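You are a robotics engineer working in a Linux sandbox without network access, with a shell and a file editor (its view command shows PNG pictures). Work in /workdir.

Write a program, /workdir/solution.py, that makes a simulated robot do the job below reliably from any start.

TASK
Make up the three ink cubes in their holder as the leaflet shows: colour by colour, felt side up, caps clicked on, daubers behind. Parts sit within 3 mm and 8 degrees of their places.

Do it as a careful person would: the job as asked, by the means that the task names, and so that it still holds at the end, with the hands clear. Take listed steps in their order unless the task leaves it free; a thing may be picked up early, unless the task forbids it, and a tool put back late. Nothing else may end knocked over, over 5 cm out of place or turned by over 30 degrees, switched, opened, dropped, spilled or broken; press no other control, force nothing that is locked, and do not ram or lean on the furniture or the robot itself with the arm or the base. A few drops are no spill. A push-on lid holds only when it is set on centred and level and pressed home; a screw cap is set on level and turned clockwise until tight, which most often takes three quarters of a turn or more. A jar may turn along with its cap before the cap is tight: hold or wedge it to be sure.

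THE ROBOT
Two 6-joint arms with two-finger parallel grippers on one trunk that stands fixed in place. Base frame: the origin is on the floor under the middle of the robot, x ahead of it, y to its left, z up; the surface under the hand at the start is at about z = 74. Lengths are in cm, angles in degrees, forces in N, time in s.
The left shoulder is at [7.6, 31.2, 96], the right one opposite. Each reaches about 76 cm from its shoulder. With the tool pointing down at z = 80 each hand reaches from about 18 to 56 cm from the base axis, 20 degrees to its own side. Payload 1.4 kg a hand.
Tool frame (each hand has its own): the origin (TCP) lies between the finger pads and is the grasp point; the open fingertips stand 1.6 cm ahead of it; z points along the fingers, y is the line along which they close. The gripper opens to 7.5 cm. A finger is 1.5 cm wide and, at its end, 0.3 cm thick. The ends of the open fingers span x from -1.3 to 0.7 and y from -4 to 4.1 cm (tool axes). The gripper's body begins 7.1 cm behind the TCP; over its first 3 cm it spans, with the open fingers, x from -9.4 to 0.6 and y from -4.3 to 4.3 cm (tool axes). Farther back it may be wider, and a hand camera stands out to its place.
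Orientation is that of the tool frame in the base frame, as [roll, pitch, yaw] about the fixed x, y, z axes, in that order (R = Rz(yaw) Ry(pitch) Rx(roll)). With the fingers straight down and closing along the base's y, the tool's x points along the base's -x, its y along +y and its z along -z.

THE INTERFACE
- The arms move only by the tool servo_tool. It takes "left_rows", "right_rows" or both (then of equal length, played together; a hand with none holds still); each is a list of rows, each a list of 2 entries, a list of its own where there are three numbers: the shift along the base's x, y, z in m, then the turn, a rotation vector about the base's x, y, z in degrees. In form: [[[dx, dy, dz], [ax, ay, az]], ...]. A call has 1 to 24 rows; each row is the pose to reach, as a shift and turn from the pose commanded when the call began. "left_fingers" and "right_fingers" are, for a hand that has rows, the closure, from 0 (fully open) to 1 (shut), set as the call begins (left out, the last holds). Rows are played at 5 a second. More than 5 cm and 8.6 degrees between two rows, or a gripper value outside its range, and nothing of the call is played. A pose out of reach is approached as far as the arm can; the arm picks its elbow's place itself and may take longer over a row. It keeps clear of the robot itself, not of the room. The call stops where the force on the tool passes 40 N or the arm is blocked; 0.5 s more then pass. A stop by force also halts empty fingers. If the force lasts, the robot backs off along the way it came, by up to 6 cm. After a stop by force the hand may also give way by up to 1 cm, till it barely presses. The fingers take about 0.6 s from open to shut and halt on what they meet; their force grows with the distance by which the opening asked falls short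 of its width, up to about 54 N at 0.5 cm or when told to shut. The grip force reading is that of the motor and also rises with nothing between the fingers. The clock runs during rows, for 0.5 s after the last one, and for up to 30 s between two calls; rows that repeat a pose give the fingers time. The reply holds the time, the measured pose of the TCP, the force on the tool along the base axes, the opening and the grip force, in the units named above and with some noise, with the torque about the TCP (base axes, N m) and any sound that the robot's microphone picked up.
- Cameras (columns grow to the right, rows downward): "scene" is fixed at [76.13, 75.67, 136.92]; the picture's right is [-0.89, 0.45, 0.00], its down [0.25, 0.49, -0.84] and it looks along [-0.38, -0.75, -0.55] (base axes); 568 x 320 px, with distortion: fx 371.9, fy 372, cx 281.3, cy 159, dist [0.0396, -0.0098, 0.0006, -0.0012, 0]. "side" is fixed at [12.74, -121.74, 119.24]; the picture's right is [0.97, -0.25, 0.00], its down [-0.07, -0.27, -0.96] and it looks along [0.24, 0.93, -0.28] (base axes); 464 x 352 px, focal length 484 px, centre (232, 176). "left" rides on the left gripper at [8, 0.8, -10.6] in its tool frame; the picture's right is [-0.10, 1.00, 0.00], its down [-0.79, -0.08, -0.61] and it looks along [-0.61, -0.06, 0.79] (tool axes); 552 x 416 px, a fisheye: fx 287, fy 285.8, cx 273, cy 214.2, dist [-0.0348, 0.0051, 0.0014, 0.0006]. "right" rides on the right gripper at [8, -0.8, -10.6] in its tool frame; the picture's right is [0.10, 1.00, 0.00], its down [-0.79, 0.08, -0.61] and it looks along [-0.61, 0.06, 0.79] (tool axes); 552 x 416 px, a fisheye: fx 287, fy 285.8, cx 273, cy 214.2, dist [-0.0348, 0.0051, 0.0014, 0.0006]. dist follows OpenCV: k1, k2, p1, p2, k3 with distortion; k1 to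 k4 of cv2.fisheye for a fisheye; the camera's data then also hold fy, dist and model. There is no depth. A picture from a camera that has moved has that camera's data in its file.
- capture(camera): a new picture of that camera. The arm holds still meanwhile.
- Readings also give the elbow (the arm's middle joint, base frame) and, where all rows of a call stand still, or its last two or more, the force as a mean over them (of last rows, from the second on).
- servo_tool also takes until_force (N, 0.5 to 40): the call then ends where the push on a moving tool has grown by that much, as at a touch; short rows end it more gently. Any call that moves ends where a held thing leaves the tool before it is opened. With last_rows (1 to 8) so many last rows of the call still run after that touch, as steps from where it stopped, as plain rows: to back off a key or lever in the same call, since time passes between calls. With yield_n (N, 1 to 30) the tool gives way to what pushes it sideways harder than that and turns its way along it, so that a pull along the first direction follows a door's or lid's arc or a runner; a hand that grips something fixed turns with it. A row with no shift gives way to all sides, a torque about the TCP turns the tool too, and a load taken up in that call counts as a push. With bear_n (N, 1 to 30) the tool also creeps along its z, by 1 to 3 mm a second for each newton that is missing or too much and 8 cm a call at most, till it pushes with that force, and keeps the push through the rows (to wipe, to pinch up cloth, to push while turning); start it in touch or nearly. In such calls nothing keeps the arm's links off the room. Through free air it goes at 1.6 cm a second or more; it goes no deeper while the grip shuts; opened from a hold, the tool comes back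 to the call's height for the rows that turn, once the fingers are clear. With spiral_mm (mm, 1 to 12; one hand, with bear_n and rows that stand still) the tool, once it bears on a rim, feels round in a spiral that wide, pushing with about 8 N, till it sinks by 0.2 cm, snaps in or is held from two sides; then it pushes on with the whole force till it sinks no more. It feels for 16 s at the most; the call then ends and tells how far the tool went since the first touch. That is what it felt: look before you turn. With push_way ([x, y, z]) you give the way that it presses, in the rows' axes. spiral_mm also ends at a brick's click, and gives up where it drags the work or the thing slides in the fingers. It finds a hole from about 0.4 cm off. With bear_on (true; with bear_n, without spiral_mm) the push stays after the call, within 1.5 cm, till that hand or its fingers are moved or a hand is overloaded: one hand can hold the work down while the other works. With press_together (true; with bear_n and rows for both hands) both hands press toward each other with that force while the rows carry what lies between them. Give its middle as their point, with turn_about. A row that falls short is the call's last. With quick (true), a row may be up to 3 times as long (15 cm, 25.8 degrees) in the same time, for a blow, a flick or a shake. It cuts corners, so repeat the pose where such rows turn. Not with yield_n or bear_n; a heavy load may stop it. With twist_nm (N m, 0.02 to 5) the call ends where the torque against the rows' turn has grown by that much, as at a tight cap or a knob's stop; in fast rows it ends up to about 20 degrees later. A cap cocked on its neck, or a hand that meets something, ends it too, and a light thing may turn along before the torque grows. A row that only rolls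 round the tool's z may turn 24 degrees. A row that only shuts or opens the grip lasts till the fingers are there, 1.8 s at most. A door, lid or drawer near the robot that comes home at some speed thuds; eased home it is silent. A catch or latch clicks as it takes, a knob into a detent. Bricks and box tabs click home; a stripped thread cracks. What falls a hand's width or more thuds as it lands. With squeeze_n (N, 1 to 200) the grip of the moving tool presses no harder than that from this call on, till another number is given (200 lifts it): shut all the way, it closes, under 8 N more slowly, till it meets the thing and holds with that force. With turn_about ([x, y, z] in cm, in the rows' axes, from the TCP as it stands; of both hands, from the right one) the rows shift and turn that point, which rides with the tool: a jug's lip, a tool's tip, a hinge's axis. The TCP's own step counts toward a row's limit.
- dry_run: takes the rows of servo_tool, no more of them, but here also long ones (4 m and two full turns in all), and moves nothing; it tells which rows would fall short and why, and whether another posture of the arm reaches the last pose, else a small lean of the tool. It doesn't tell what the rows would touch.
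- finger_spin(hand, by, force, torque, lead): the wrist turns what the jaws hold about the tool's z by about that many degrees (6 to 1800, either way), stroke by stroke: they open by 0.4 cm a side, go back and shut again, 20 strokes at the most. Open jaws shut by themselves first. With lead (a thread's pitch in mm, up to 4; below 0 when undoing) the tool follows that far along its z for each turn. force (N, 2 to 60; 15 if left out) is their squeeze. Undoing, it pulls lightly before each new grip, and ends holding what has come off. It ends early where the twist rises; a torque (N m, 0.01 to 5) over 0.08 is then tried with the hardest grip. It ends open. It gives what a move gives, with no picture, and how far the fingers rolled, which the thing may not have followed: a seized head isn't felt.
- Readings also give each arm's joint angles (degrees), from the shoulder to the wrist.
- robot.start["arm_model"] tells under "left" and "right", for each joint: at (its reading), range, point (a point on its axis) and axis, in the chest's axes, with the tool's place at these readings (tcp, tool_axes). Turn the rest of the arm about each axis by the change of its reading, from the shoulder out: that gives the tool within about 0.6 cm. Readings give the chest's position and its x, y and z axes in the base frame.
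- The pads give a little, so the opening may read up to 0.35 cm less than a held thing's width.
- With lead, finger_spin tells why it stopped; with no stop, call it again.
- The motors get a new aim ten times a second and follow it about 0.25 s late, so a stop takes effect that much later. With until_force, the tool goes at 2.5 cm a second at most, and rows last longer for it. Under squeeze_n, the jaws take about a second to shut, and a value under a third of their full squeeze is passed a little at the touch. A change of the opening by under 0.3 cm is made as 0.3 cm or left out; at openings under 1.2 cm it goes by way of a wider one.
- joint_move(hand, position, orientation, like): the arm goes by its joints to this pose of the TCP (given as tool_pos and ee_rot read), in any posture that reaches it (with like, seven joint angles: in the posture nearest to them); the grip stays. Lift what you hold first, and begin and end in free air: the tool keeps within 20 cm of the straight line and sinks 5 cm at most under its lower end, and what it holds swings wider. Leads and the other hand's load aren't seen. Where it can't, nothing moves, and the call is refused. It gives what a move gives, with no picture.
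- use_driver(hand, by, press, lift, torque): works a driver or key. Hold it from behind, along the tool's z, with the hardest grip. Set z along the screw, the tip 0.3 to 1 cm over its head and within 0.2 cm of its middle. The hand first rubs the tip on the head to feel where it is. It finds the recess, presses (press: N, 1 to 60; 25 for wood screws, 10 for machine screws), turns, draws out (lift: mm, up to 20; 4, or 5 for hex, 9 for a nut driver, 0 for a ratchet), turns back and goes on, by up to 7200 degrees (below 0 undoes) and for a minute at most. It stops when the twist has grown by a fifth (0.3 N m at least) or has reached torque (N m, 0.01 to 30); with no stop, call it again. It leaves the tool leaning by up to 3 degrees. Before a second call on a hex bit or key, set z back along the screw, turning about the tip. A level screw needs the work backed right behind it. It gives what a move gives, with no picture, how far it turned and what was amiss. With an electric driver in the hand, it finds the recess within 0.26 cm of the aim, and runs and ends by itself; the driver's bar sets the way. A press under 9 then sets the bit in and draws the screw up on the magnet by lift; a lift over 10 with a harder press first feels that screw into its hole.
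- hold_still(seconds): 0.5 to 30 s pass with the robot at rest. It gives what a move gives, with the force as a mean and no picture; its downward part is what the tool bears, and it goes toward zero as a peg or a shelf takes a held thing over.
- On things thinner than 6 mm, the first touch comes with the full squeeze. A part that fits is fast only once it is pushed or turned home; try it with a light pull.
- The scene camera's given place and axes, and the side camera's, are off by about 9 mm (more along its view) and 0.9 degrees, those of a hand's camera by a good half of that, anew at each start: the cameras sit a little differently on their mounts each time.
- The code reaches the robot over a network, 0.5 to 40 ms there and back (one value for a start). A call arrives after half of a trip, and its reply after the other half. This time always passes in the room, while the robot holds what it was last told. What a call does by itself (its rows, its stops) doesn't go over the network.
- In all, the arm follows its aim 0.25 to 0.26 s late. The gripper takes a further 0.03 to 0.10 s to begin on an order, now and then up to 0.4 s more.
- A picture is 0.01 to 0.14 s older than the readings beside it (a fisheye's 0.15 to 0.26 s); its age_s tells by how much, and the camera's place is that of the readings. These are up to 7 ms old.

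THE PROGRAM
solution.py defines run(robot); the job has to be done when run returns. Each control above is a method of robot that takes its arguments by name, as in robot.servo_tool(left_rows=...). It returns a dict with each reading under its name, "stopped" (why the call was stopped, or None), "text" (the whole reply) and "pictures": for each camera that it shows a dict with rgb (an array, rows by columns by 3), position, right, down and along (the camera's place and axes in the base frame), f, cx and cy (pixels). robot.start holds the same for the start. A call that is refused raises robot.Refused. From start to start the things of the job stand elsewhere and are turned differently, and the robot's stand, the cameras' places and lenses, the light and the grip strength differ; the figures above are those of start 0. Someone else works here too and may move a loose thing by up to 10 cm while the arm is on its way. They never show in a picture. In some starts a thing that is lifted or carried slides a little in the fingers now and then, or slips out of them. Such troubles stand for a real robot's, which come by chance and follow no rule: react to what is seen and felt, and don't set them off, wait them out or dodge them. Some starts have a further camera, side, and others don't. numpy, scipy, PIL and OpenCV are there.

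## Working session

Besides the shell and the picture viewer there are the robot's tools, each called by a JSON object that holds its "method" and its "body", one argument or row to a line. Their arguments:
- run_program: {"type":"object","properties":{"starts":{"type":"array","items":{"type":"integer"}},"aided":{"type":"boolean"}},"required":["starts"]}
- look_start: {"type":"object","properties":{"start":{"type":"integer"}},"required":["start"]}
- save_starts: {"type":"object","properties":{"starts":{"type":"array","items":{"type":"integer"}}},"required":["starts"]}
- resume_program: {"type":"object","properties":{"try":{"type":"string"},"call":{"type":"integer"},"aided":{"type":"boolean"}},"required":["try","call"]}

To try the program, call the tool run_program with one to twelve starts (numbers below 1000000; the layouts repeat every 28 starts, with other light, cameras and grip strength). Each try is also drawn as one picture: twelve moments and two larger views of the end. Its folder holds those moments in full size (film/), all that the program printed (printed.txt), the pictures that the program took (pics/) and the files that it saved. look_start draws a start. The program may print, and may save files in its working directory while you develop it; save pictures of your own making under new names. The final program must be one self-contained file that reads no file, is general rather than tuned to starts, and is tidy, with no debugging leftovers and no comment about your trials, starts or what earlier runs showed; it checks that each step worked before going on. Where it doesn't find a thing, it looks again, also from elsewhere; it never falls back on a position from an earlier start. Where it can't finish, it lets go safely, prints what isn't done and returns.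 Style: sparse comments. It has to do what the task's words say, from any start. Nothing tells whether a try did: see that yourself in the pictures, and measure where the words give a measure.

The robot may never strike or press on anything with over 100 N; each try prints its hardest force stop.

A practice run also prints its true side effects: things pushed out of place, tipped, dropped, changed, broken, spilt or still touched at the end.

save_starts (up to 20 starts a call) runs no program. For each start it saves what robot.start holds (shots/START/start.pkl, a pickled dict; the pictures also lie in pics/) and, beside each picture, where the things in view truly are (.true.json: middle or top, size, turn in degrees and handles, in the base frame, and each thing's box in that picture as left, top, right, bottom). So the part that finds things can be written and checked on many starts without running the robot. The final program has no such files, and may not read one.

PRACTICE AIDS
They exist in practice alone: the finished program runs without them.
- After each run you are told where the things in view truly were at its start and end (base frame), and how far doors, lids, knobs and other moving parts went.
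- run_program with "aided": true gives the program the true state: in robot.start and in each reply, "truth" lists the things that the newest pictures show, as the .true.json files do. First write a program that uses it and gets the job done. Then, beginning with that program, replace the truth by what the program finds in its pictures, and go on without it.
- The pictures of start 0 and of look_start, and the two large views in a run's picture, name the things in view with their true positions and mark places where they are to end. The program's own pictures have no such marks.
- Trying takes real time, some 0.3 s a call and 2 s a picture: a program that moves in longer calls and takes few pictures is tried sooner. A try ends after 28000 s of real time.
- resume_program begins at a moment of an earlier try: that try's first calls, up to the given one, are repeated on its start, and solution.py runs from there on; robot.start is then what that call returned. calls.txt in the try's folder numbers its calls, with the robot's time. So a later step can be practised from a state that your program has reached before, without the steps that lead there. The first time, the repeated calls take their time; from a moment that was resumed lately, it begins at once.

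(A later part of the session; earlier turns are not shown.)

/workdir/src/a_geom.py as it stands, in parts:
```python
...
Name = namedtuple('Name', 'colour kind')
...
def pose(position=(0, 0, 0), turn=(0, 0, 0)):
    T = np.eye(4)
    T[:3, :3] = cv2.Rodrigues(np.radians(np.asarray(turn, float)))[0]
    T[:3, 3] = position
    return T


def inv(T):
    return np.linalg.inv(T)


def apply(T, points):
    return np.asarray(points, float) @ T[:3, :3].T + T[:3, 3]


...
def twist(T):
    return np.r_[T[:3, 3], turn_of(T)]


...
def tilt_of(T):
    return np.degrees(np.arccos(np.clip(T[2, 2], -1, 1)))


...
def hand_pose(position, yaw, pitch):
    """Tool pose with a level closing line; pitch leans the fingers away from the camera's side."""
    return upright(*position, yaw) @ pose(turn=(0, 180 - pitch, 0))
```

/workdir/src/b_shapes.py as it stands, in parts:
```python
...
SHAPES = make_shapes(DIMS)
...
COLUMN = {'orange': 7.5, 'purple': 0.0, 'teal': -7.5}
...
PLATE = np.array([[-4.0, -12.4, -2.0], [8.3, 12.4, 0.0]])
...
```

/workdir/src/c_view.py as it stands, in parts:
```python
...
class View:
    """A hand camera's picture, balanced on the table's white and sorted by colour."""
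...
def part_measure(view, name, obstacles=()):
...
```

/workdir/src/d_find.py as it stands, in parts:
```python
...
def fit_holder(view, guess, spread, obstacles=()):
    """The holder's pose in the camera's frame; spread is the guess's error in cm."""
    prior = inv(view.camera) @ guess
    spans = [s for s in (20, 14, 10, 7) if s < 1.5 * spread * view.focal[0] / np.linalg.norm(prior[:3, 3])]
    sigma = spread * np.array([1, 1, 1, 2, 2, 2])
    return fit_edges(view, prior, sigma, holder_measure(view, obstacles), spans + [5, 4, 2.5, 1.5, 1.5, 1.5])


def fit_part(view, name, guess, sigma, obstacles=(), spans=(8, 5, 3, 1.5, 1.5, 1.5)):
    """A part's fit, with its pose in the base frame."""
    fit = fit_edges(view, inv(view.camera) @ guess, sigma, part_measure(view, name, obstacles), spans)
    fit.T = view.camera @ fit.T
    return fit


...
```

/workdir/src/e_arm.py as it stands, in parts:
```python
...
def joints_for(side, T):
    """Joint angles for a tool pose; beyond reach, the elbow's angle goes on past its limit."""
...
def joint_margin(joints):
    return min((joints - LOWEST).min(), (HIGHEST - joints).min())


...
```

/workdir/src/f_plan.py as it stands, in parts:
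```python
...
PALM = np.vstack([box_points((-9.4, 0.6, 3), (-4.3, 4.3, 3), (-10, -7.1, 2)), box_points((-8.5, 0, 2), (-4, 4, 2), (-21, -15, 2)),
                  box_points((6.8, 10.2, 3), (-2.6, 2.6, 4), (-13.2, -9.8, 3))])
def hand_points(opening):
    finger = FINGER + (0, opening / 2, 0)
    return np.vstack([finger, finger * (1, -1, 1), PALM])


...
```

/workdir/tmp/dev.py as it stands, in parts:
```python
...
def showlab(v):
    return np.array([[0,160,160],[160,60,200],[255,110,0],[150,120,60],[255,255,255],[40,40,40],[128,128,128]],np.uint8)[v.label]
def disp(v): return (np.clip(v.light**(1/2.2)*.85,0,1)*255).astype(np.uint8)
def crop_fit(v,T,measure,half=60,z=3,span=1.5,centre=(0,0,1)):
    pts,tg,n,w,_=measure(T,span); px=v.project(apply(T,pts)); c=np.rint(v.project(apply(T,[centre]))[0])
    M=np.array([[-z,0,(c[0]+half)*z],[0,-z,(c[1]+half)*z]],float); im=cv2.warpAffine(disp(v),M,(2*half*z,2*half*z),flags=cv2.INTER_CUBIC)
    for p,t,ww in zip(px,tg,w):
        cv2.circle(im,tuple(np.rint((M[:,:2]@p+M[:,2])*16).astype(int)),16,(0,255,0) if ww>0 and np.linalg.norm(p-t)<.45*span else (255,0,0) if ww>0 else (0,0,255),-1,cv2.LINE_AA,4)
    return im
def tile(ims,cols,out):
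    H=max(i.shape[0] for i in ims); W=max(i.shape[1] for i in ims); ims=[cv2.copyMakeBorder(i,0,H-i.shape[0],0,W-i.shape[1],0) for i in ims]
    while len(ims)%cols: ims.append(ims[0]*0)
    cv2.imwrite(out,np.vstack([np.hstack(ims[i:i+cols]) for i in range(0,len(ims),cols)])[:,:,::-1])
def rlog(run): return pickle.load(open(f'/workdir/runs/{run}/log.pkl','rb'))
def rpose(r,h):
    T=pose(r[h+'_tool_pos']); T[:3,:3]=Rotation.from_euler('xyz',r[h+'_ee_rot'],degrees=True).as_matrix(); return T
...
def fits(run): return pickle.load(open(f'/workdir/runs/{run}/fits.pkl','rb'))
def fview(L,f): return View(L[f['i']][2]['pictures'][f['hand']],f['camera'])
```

View /workdir/tmp/a.png

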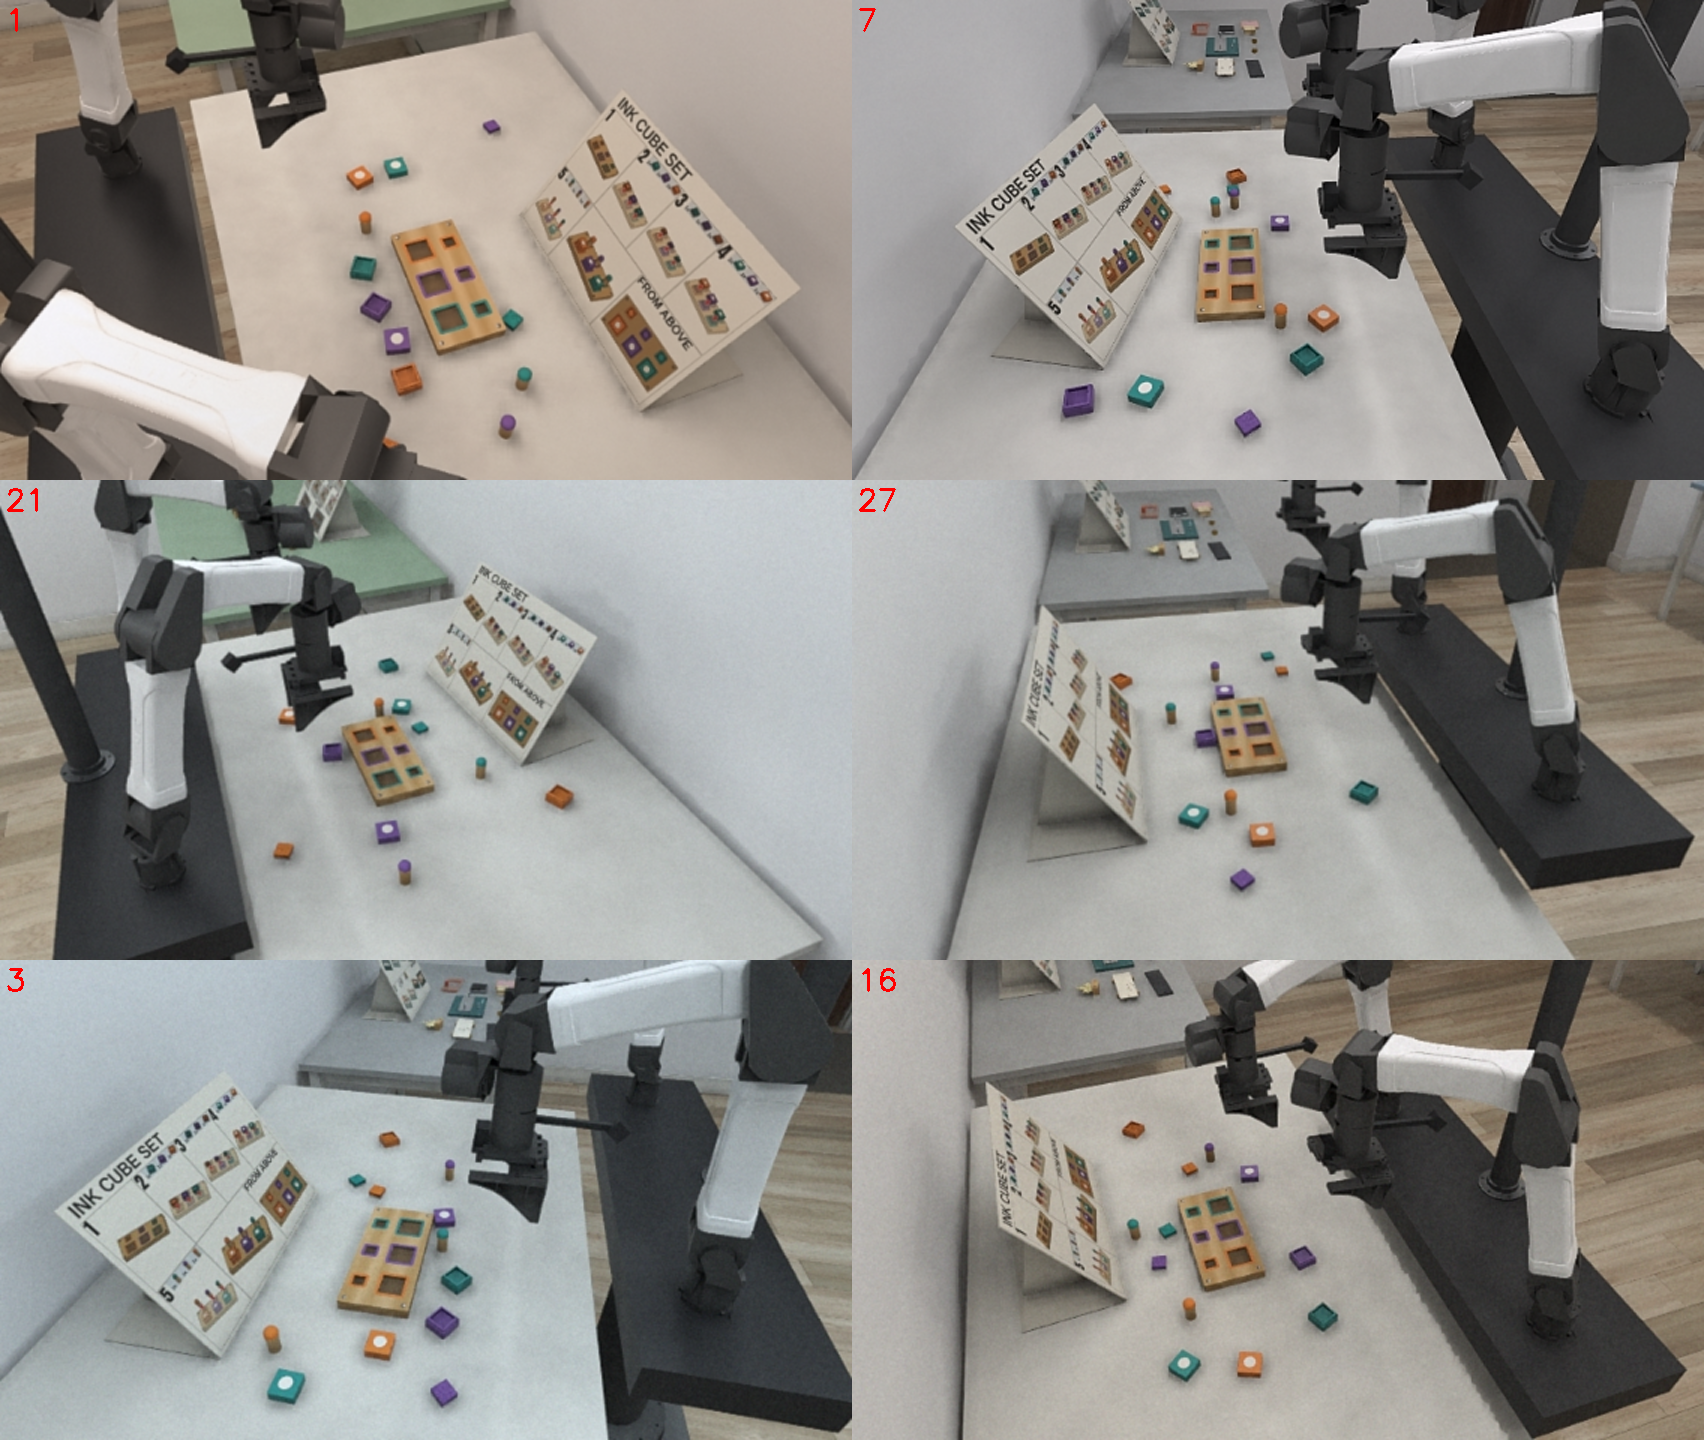

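```bash
cd /workdir/tmp && cat > l5.py <<'E'
from dev import *
def reach(R,tipz,tip=(0,0,1.6),m=3):
    best=None
    for r in np.arange(50,82,0.1):
        T=R.copy(); T[:3,3]=np.array([6+r,30,tipz])-R[:3,:3]@tip
        if joint_margin(joints_for(1,T))>m: best=(r,T)
    return best
for roll in (0,30,60,90,110):
    for p in (30,35,40,44,48,52,56,60,65):
        R=hand_pose((0,0,0),0,p)@pose(turn=(0,0,roll))
        b=reach(R,74.7 if roll==0 else 75.5)
        if b is None: print(roll,p,None); continue
        r,T=b
        pts=apply(T,hand_points(4 if roll==0 else 0)); 
        print(roll,p,'tip r %.1f'%r,'cam z %.1f'%(apply(T,[8,0,-10.6])[2]-74),'palm min %.1f'%(pts[-len(PALM):,2].min()-74),'finger min %.1f'%(pts[:-len(PALM),2].min()-74),joints_for(1,T))
E
python l5.py
```

```text
0 30 tip r 62.5 cam z 7.3 palm min 5.5 finger min 0.4 [-0.   84.6  17.76 47.63 90.    0.  ]
0 35 tip r 64.6 cam z 6.1 palm min 4.2 finger min 0.4 [-0.   84.64 19.68 40.68 90.    0.  ]
0 40 tip r 66.6 cam z 4.9 palm min 2.9 finger min 0.3 [-0.   85.04 21.28 33.69 90.    0.  ]
0 44 tip r 68.2 cam z 3.9 palm min 1.8 finger min 0.3 [-0.   87.12 19.22 29.66 90.    0.  ]
0 48 tip r 69.6 cam z 2.9 palm min 0.7 finger min 0.3 [-0.   87.24 21.42 23.35 90.    0.  ]
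0 52 tip r 71.0 cam z 1.9 palm min -0.3 finger min 0.3 [-0.   89.43 19.6  18.97 90.    0.  ]
0 56 tip r 72.2 cam z 0.9 palm min -1.4 finger min 0.2 [-0.   90.2  20.92 12.88 90.    0.  ]
0 60 tip r 73.3 cam z -0.1 palm min -2.4 finger min 0.2 [-0.   91.66 21.03  7.32 90.    0.  ]
0 65 tip r 74.5 cam z -1.4 palm min -3.7 finger min 0.2 [-0.   94.1  20.15  0.75 90.    0.  ]
30 30 tip r 62.9 cam z 8.6 palm min 6.3 finger min 1.2 [  2.21  83.19  19.49  47.33  91.1  -28.09]
30 35 tip r 65.0 cam z 7.5 palm min 5.0 finger min 1.1 [  2.18  83.79  20.36  40.87  91.25 -28.21]
30 40 tip r 67.0 cam z 6.4 palm min 3.7 finger min 1.1 [  2.16  84.62  21.16  34.24  91.39 -28.34]
30 44 tip r 68.6 cam z 5.5 palm min 2.7 finger min 1.1 [  2.15  87.24  18.08  30.7   91.49 -28.46]
30 48 tip r 70.0 cam z 4.5 palm min 1.6 finger min 1.0 [  2.14  87.62  19.81  24.59  91.59 -28.57]
30 52 tip r 71.3 cam z 3.6 palm min 0.5 finger min 1.0 [  2.13  88.43  20.89  18.7   91.67 -28.69]
30 56 tip r 72.5 cam z 2.6 palm min -0.5 finger min 1.0 [  2.12  89.73  21.16  13.13  91.75 -28.82]
30 60 tip r 73.6 cam z 1.6 palm min -1.6 finger min 1.0 [  2.11  91.71  20.25   8.06  91.83 -28.94]
30 65 tip r 74.8 cam z 0.4 palm min -2.9 finger min 0.9 [  2.1   95.29  17.08   2.64  91.91 -29.11]
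60 30 tip r 64.3 cam z 10.1 palm min 7.0 finger min 1.2 [  3.82  85.31  16.99  47.75  91.91 -56.69]
60 35 tip r 66.3 cam z 9.2 palm min 6.3 finger min 1.2 [  3.78  85.42  19.12  40.51  92.17 -56.9 ]
60 40 tip r 68.2 cam z 8.3 palm min 5.5 finger min 1.2 [  3.75  86.35  19.97  33.74  92.41 -57.13]
60 44 tip r 69.6 cam z 7.5 palm min 4.6 finger min 1.1 [  3.73  86.94  21.22  27.9   92.59 -57.32]
60 48 tip r 71.0 cam z 6.7 palm min 3.7 finger min 1.1 [  3.7   89.75  18.17  24.15  92.75 -57.52]
60 52 tip r 72.2 cam z 5.9 palm min 2.7 finger min 1.1 [  3.68  90.88  18.75  18.43  92.9  -57.73]
60 56 tip r 73.3 cam z 5.0 palm min 1.8 finger min 1.1 [  3.67  92.94  17.62  13.5   93.04 -57.95]
60 60 tip r 74.2 cam z 4.1 palm min 0.8 finger min 1.0 [  3.66  93.58  19.59   6.88  93.17 -58.17]
60 65 tip r 75.2 cam z 3.0 palm min -0.3 finger min 1.0 [  3.66  96.93  17.08   1.04  93.31 -58.45]
90 30 tip r 66.2 cam z 12.1 palm min 6.9 finger min 1.4 [  4.41  86.22  17.63  46.22  92.2  -86.18]
90 35 tip r 68.1 cam z 11.5 palm min 6.2 finger min 1.3 [  4.36  87.17  18.4   39.5   92.5  -86.42]
90 40 tip r 69.8 cam z 10.8 palm min 5.4 finger min 1.3 [  4.33  87.25  21.35  31.48  92.78 -86.68]
90 44 tip r 71.1 cam z 10.3 palm min 4.8 finger min 1.3 [  4.31  88.63  21.25  26.2   92.99 -86.9 ]
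90 48 tip r 72.3 cam z 9.7 palm min 4.1 finger min 1.3 [  4.28  90.47  20.41  21.2   93.18 -87.13]
90 52 tip r 73.4 cam z 9.0 palm min 3.5 finger min 1.3 [  4.26  93.3   17.74  17.04  93.36 -87.37]
90 56 tip r 74.3 cam z 8.3 palm min 2.8 finger min 1.3 [  4.25  94.93  17.7   11.44  93.52 -87.62]
90 60 tip r 75.0 cam z 7.6 palm min 2.1 finger min 1.2 [  4.25  95.57  19.88   4.61  93.68 -87.87]
90 65 tip r 75.7 cam z 6.7 palm min 1.3 finger min 1.2 [  4.25  97.91  19.67  -2.52  93.85 -88.2 ]
110 30 tip r 67.5 cam z 13.4 palm min 5.4 finger min 1.3 [   4.14   85.97   19.85   44.25   92.07 -106.41]
110 35 tip r 69.3 cam z 13.1 palm min 4.5 finger min 1.2 [   4.1    86.98   20.78   37.32   92.35 -106.64]
110 40 tip r 71.0 cam z 12.6 palm min 3.5 finger min 1.2 [   4.07   89.31   19.34   31.43   92.61 -106.88]
110 44 tip r 72.2 cam z 12.2 palm min 2.7 finger min 1.2 [   4.05   90.74   19.31   26.02   92.81 -107.09]
110 48 tip r 73.3 cam z 11.7 palm min 1.9 finger min 1.2 [   4.03   93.08   17.61   21.38   92.99 -107.3 ]
110 52 tip r 74.2 cam z 11.2 palm min 1.1 finger min 1.1 [   4.01   94.     19.02   15.05   93.16 -107.53]
110 56 tip r 75.0 cam z 10.6 palm min 0.3 finger min 1.1 [   4.01   96.49   17.38   10.2    93.32 -107.76]
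110 60 tip r 75.6 cam z 10.0 palm min -0.4 finger min 0.8 [   4.     98.04   17.82    4.2    93.47 -108.  ]
110 65 tip r 76.1 cam z 9.1 palm min -1.4 finger min -0.1 [   4.01  100.02   18.52   -3.49   93.64 -108.3 ]
```

```bash
cd /workdir/tmp && cat replay.py && time python replay.py 011_start0 >/dev/null; cat > l6.py <<'E'
from dev import *
L=rlog('011_start0'); F=fits('011_start0')
print(len(F)); print(F[20].keys())
for k,f in enumerate(F[16:50]): print(k+16,f['i'],f['hand'],f.get('name'),f.get('found'),f.get('sought'))
E
python l6.py
```

```text
# replay a logged run through the solution.py stored with it, collecting the fits it made
import sys,pickle,io,contextlib
def replay(run):
    src=open(f'/workdir/runs/{run}/solution.py').read(); src=src[:src.index('import pickle, time, traceback')]
    G={}; exec(compile(src,'old','exec'),G); L=pickle.load(open(f'/workdir/runs/{run}/log.pkl','rb'))
    class Fake:
        start=L[0][2]; i=0
        class Refused(Exception): pass
        def __getattr__(s,n):
            def f(**k):
                Fake.i+=1; assert L[Fake.i][0]==n,(Fake.i,n); return L[Fake.i][2]
            return f
    F=[]; look=G['Arm'].look
    def look2(self):
        v=look(self); v.index=Fake.i; v.tool=self.tool; v.hand=self.hand; v.width=self.width; return v
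    G['Arm'].look=look2
    for fn in ('fit_part','fit_holder'):
        def wrap(fn=fn,f=G[fn]):
            def g(view,*a,**k):
                r=f(view,*a,**k)
                F.append(dict(fn=fn,by=sys._getframe(1).f_code.co_name,i=view.index,camera=view.camera.copy(),tool=view.tool,hand=view.hand,width=view.width,args=[tuple(x) if type(x).__name__=='Name' else x for x in a],kw=k,T=r.T.copy(),found=r.found,sought=r.sought)); return r
            G[fn]=g
        wrap()
    jobs=[]; init=G['Job'].__init__
    def init2(s,r): jobs.append(s); init(s,r)
    G['Job'].__init__=init2
    with contextlib.redirect_stdout(io.StringIO()):
        try: G['run'](Fake())
        except Exception as e: print(repr(e),file=sys.stderr)
    pickle.dump(F,open(f'/workdir/runs/{run}/fits.pkl','wb')); return F,jobs[0]
if __name__=='__main__':
    for run in sys.argv[1:]:
        F,job=replay(run); print(run,len(F))
        for a in job.arms: print(a.errors.round(2).tolist())
105
dict_keys(['fn', 'by', 'i', 'camera', 'tool', 'hand', 'width', 'args', 'kw', 'T', 'found', 'sought'])
16 35 right None 389 389
17 37 right None 204 204
18 39 right None 267 267
19 41 right None 110 110
20 43 right None 0 0
21 46 left None 80 80
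22 48 left None 85 85
23 53 left None 61 61
24 55 left None 53 63
25 55 left None 287 287
26 65 left None 310 311
27 65 left None 24 47
28 67 left None 76 76
29 70 left None 86 86
30 73 left None 63 63
31 75 left None 58 66
32 75 left None 234 236
33 85 left None 270 270
34 85 left None 44 58
35 89 right None 62 62
36 92 right None 82 83
37 95 right None 62 67
38 97 right None 60 71
39 97 right None 178 179
40 107 right None 264 265
41 107 right None 48 58
42 110 right None 42 42
43 114 right None 51 51
44 117 right None 7 7
45 120 right None 33 34
46 120 right None 180 189
47 129 right None 191 191
48 129 right None 36 45
49 132 left None 44 44
real	0m8.906s
user	0m8.791s
sys	0m0.340s
```

```bash
cd /workdir/tmp && cat > l6.py <<'E'
from dev import *
L=rlog('011_start0'); F=fits('011_start0')
ims=[]
for k in (43,44,45,48):
    f=F[k]; v=fview(L,f)
    for im in (disp(v),showlab(v)): ims.append(cv2.resize(im[::-1,::-1][110:290,190:370],None,fx=2.4,fy=2.4,interpolation=cv2.INTER_CUBIC))
    if k==44:
        rgb=v.light**(1/2.2); hsv=cv2.cvtColor(cv2.GaussianBlur(rgb,(0,0),0.6),cv2.COLOR_RGB2HSV)[::-1,::-1]
        print(hsv[150:240:5,278]); print(hsv[150:240:20,200])
tile(ims,4,'a.png')
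E
python l6.py
```

```text
[[  7.11   0.01   0.77]
 [ 34.01   0.02   0.73]
 [ 58.54   0.02   0.71]
 [ 43.75   0.03   0.7 ]
 [ 40.46   0.03   0.68]
 [ 56.34   0.02   0.66]
 [ 42.88   0.03   0.65]
 [ 63.86   0.02   0.63]
 [ 39.65   0.02   0.6 ]
 [ 58.04   0.03   0.55]
 [ 65.91   0.02   0.47]
 [171.26   0.42   0.2 ]
 [178.77   0.69   0.18]
 [177.07   0.68   0.19]
 [178.64   0.69   0.21]
 [178.14   0.72   0.23]
 [178.48   0.71   0.27]
 [179.     0.7    0.32]]
[[35.52  0.05  0.26]
 [20.28  0.07  0.27]
 [20.24  0.06  0.27]
 [90.01  0.01  0.79]
 [70.45  0.01  0.82]]
```

View /workdir/tmp/a.png

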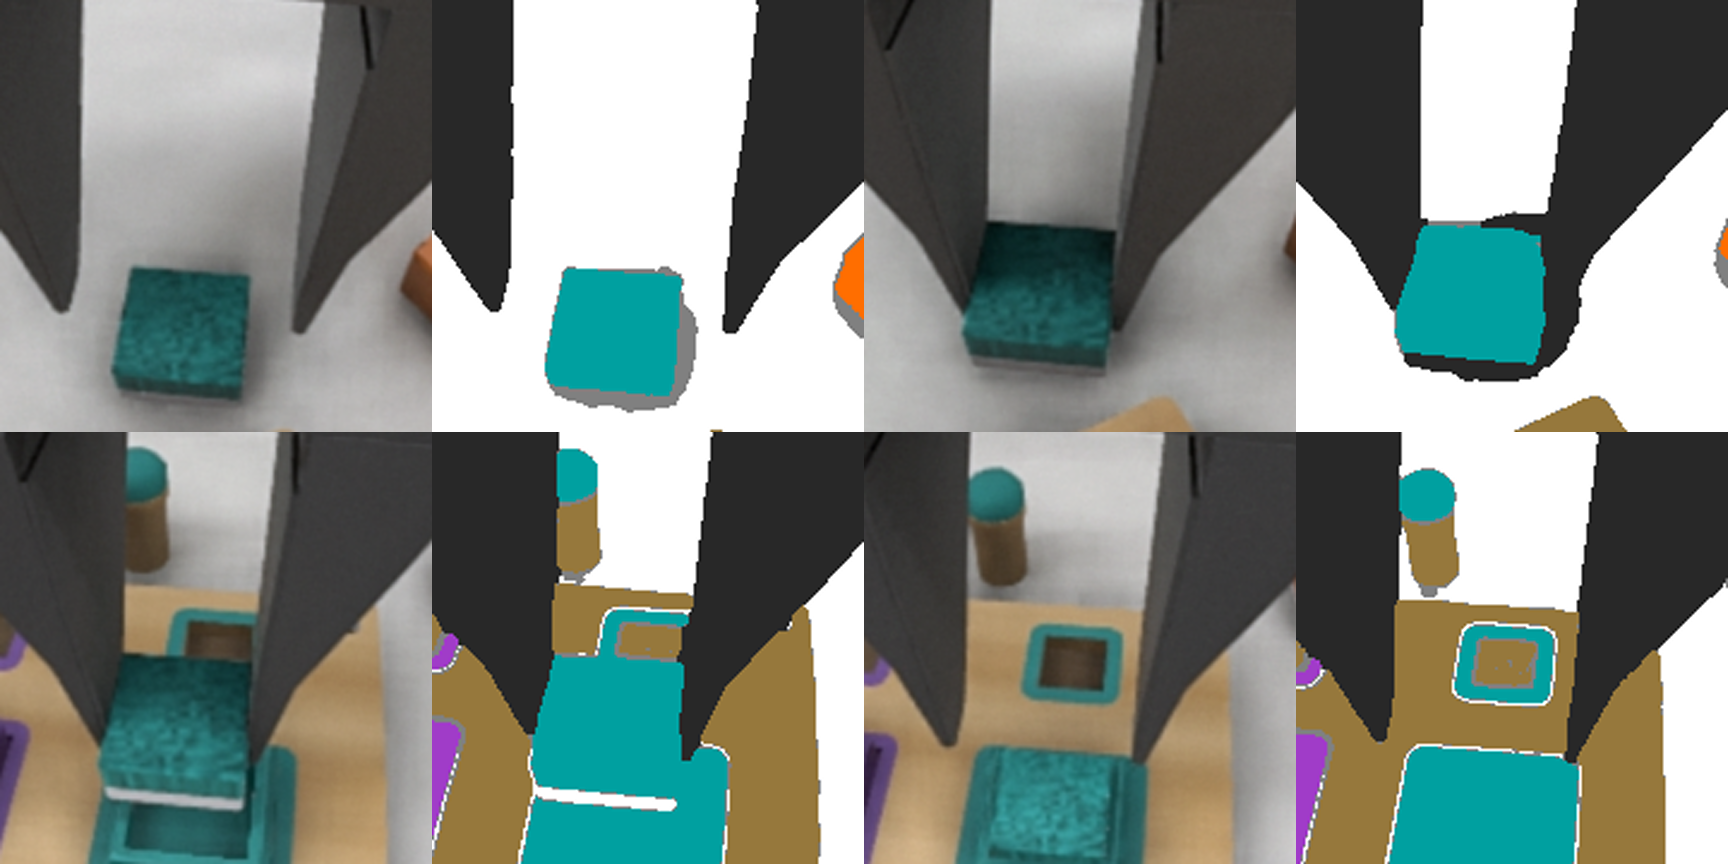

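```bash
cd /workdir/tmp && cat > l7.py <<'E'
from dev import *
L=rlog('011_start0'); F=fits('011_start0')
SEAT={'base':-0.75,'felt':0.65,'cap':0.9,'dauber':-0.7}
ims=[]; seated=[]
for k,f in enumerate(F):
    if f['fn']=='fit_part' and f['by']=='seat':
        name=Name(*f['args'][0]); H=f['camera']@F[k-1]['T']; v=fview(L,f)
        S=H@pose((5.8*(name.kind=='dauber'),COLUMN[name.colour],SEAT[name.kind]))
        out=[]
        for dz in (0,-0.7,0.2,-0.2):
            g=fit_part(v,name,S@pose((0,0,dz)),(0.06,0.06,0.1,1,1,1),[(H,PLATE)],spans=(1.5,1.5,1.5)); out.append('%d/%d z%.2f'%(g.found,g.sought,(inv(S)@g.T)[2,3]))
        ims.append(crop_fit(v,inv(v.camera)@S,part_measure(v,name,[(H,PLATE)]),half=55,z=3))
        # before release
        hov=F[k-3]; held=inv(hov['tool'])@hov['T']; i=f['i']-3; h=f['hand']; assert L[i][0]=='capture'
        mount=inv(hov['tool'])@hov['camera']
        tool=rpose(L[i][2],h)@inv(rpose(L[hov['i']][2],h))@hov['tool']
        v2=View(L[i][2]['pictures'][h],tool@mount); H0=hov['camera']@F[k-2]['T']
        obs=[(H0@s,SHAPES[n.kind].box) for n,s in seated]
        hf=fit_holder(v2,H0,0.3,obs+[(tool@held,SHAPES[name.kind].box)]); H2=v2.camera@hf.T
        g=fit_part(v2,name,tool@held,(0.03,0.03,0.03,.3,.3,.3),[(H2,PLATE)],spans=(1.5,1.5))
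        S2=H2@inv(H)@S
        print(name.colour,name.kind,out,'| pre',hf.found,hf.sought,twist(inv(S2)@tool@held)[:5],g.found,g.sought)
        seated.append((name,inv(H)@S))
tile(ims,4,'a.png')
E
python l7.py
```

```text
Traceback (most recent call last):
  File "/workdir/tmp/l7.py", line 16, in <module>
    tool=rpose(L[i][2],h)@inv(rpose(L[hov['i']][2],h))@hov['tool']
         ~~~~~^^^^^^^^^^^
  File "/workdir/tmp/dev.py", line 26, in rpose
    T=pose(r[h+'_tool_pos']); T[:3,:3]=Rotation.from_euler('xyz',r[h+'_ee_rot'],degrees=True).as_matrix(); return T
           ~^^^^^^^^^^^^^^^
KeyError: 'left_tool_pos'
```

View /workdir/tmp/a.png

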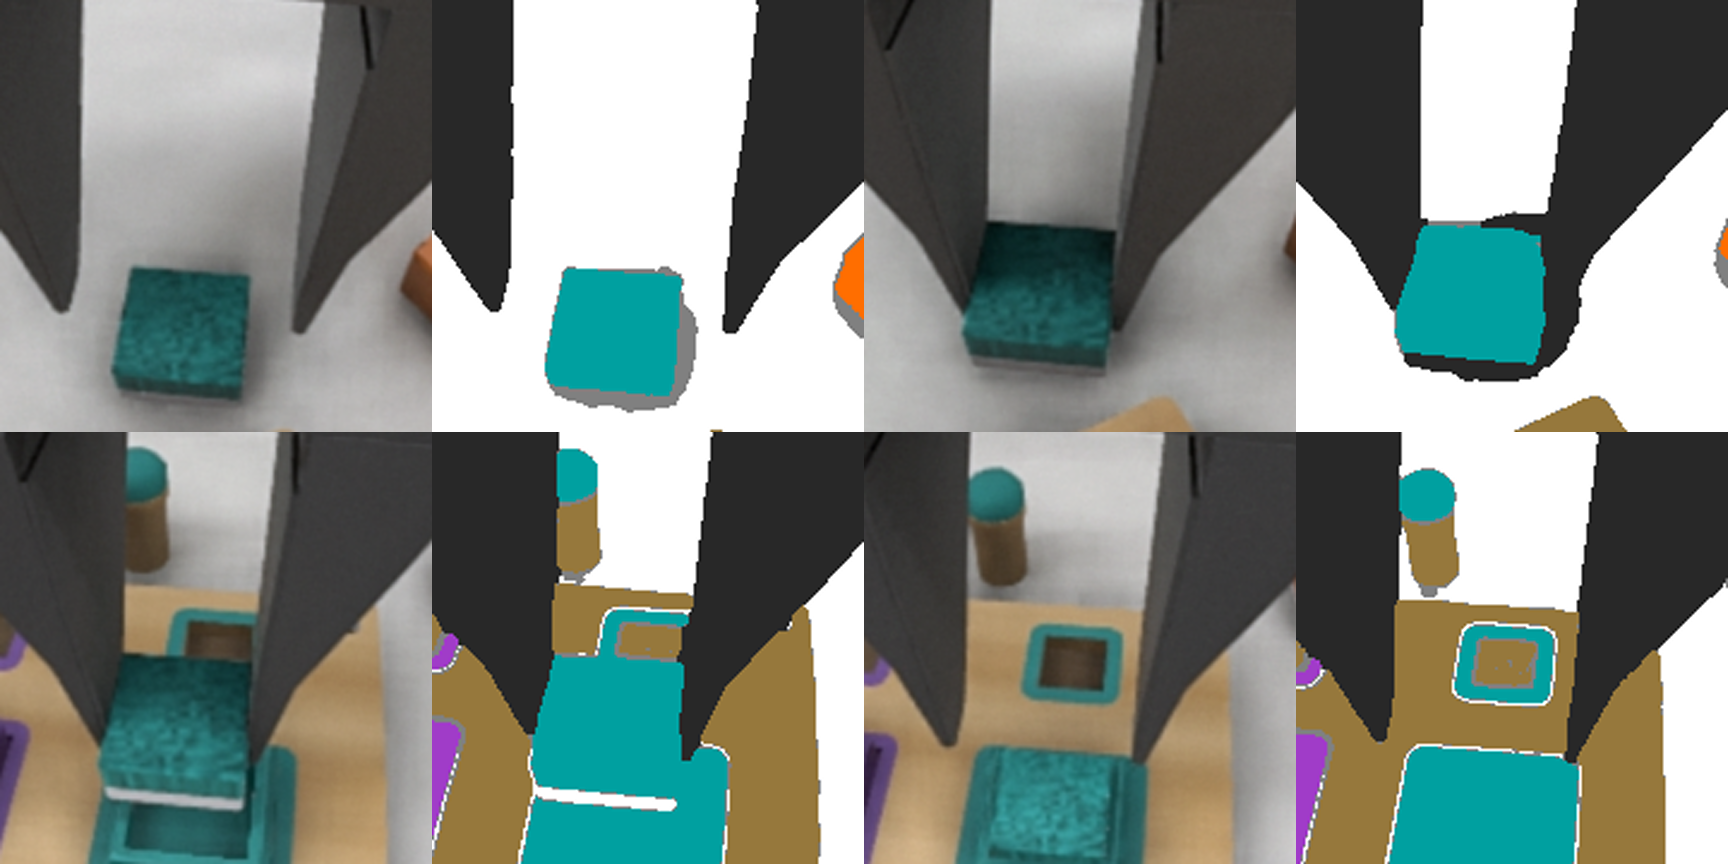

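```bash
cd /workdir/tmp && sed -i "s/tool=rpose(L\[i\]\[2\],h)@inv(rpose(L\[hov\['i'\]\]\[2\],h))/tool=rpose(L[i-1][2],h)@inv(rpose(L[hov['i']-1][2],h))/" l7.py && python l7.py
```

```text
teal base ['39/56 z0.04', '19/28 z-0.76', '34/58 z0.18', '38/55 z0.01'] | pre 193 194 [ 0.07  0.06  0.09  0.3  -0.05] 24 30
purple base ['42/57 z0.04', '15/54 z-0.70', '43/57 z0.09', '30/56 z-0.17'] | pre 222 223 [-0.01  0.05  0.17  0.14  0.3 ] 32 37
orange base ['36/55 z0.03', '10/50 z-0.67', '37/55 z0.10', '28/53 z-0.22'] | pre 206 210 [-0.13 -0.04  0.29  0.19  0.43] 39 50
teal felt ['30/45 z0.04', '28/43 z-0.66', '32/45 z0.15', '30/44 z-0.08'] | pre 189 189 [-0.12 -0.09  0.39  0.36  0.35] 33 34
purple felt ['41/46 z0.01', '13/45 z-0.70', '41/46 z0.05', '33/46 z-0.16'] | pre 214 218 [-0.1   0.07  0.37 -0.13 -0.16] 34 38
orange felt ['34/45 z0.01', '25/44 z-0.62', '33/45 z0.11', '35/45 z-0.24'] | pre 220 221 [-0.03 -0.05  0.19  0.04  0.28] 33 38
teal cap ['76/96 z0.01', '22/95 z-0.72', '45/97 z0.05', '77/96 z-0.00'] | pre 95 95 [-0.04 -0.04  0.04 -0.4  -1.16] 42 61
purple cap ['76/93 z0.01', '28/93 z-0.79', '31/94 z0.25', '75/93 z-0.03'] | pre 159 160 [-0.02 -0.06  0.03 -0.3   0.14] 61 81
orange cap ['69/104 z0.02', '27/103 z-0.62', '70/104 z0.05', '71/104 z-0.01'] | pre 167 169 [ 0.08  0.04 -0.61 -0.18 -0.  ] 29 114
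teal dauber ['46/46 z0.01', '16/41 z-0.65', '45/45 z0.03', '45/45 z-0.02'] | pre 125 127 [ 0.15  0.02  0.   -1.04  0.41] 30 33
purple dauber ['39/42 z0.01', '11/36 z-0.74', '39/42 z0.06', '24/41 z-0.16'] | pre 127 129 [ 0.1  -0.06 -0.01 -0.62  0.5 ] 30 31
orange dauber ['38/43 z0.02', '16/40 z-0.71', '39/43 z0.06', '35/43 z-0.02'] | pre 64 66 [ 0.16 -0.03 -0.01  0.23 -0.59] 31 39
```

View /workdir/tmp/a.png

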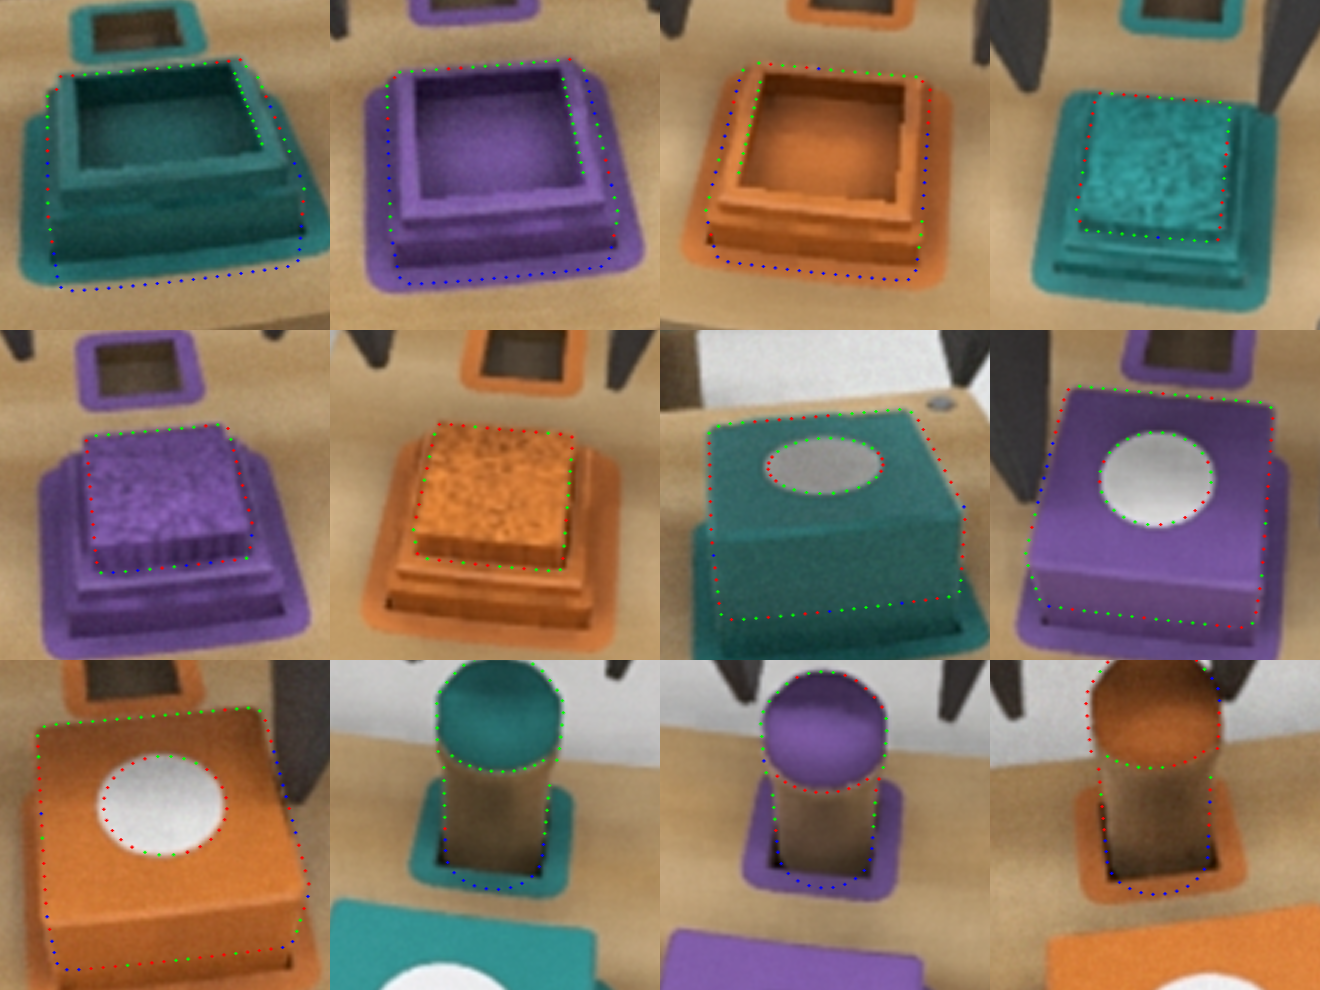

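```bash
cd /workdir/tmp && cat > l8.py <<'E'
from dev import *
L=rlog('011_start0'); F=fits('011_start0')
for k,f in enumerate(F):
    if f['fn']=='fit_part' and f['by']=='seat':
        name=Name(*f['args'][0]); hov=F[k-3]; held=inv(hov['tool'])@hov['T']
        w=hov['width']
        tips=np.array([(x,s*(w/2+y),1.6) for s in (1,-1) for x in (0.5,-0.5) for y in (0.15,)])
        print(name.colour,name.kind,f['hand'],'pitch %.0f'%(180-tilt_of(held)),apply(inv(held),tips)[:,2],twist(inv(held))[:3])
E
python l8.py
```

```text
teal base left pitch 34 [0.68 1.24 0.69 1.25] [-0.47  0.03  2.28]
purple base left pitch 15 [0.62 0.87 0.64 0.89] [-0.43  0.02  2.3 ]
orange base right pitch 15 [0.66 0.91 0.66 0.91] [-0.36 -0.    2.33]
teal felt right pitch 0 [0.47 0.47 0.46 0.46] [-0.07 -0.01  2.06]
purple felt left pitch 20 [0.43 0.77 0.43 0.77] [-0.21  0.03  2.11]
orange felt right pitch 15 [0.65 0.9  0.64 0.89] [-0.31 -0.02  2.32]
teal cap left pitch 35 [0.19 0.76 0.2  0.78] [-0.56  0.03  1.79]
purple cap right pitch 5 [0.31 0.38 0.3  0.38] [-0.14 -0.02  1.94]
orange cap left pitch 6 [0.41 0.51 0.43 0.53] [0.31 0.03 2.06]
teal dauber right pitch 25 [2.69 3.11 2.69 3.11] [-0.43 -0.01  4.35]
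purple dauber right pitch 15 [2.85 3.12 2.84 3.1 ] [-0.22 -0.04  4.52]
orange dauber left pitch 20 [2.64 2.98 2.63 2.97] [-0.29  0.02  4.31]
```

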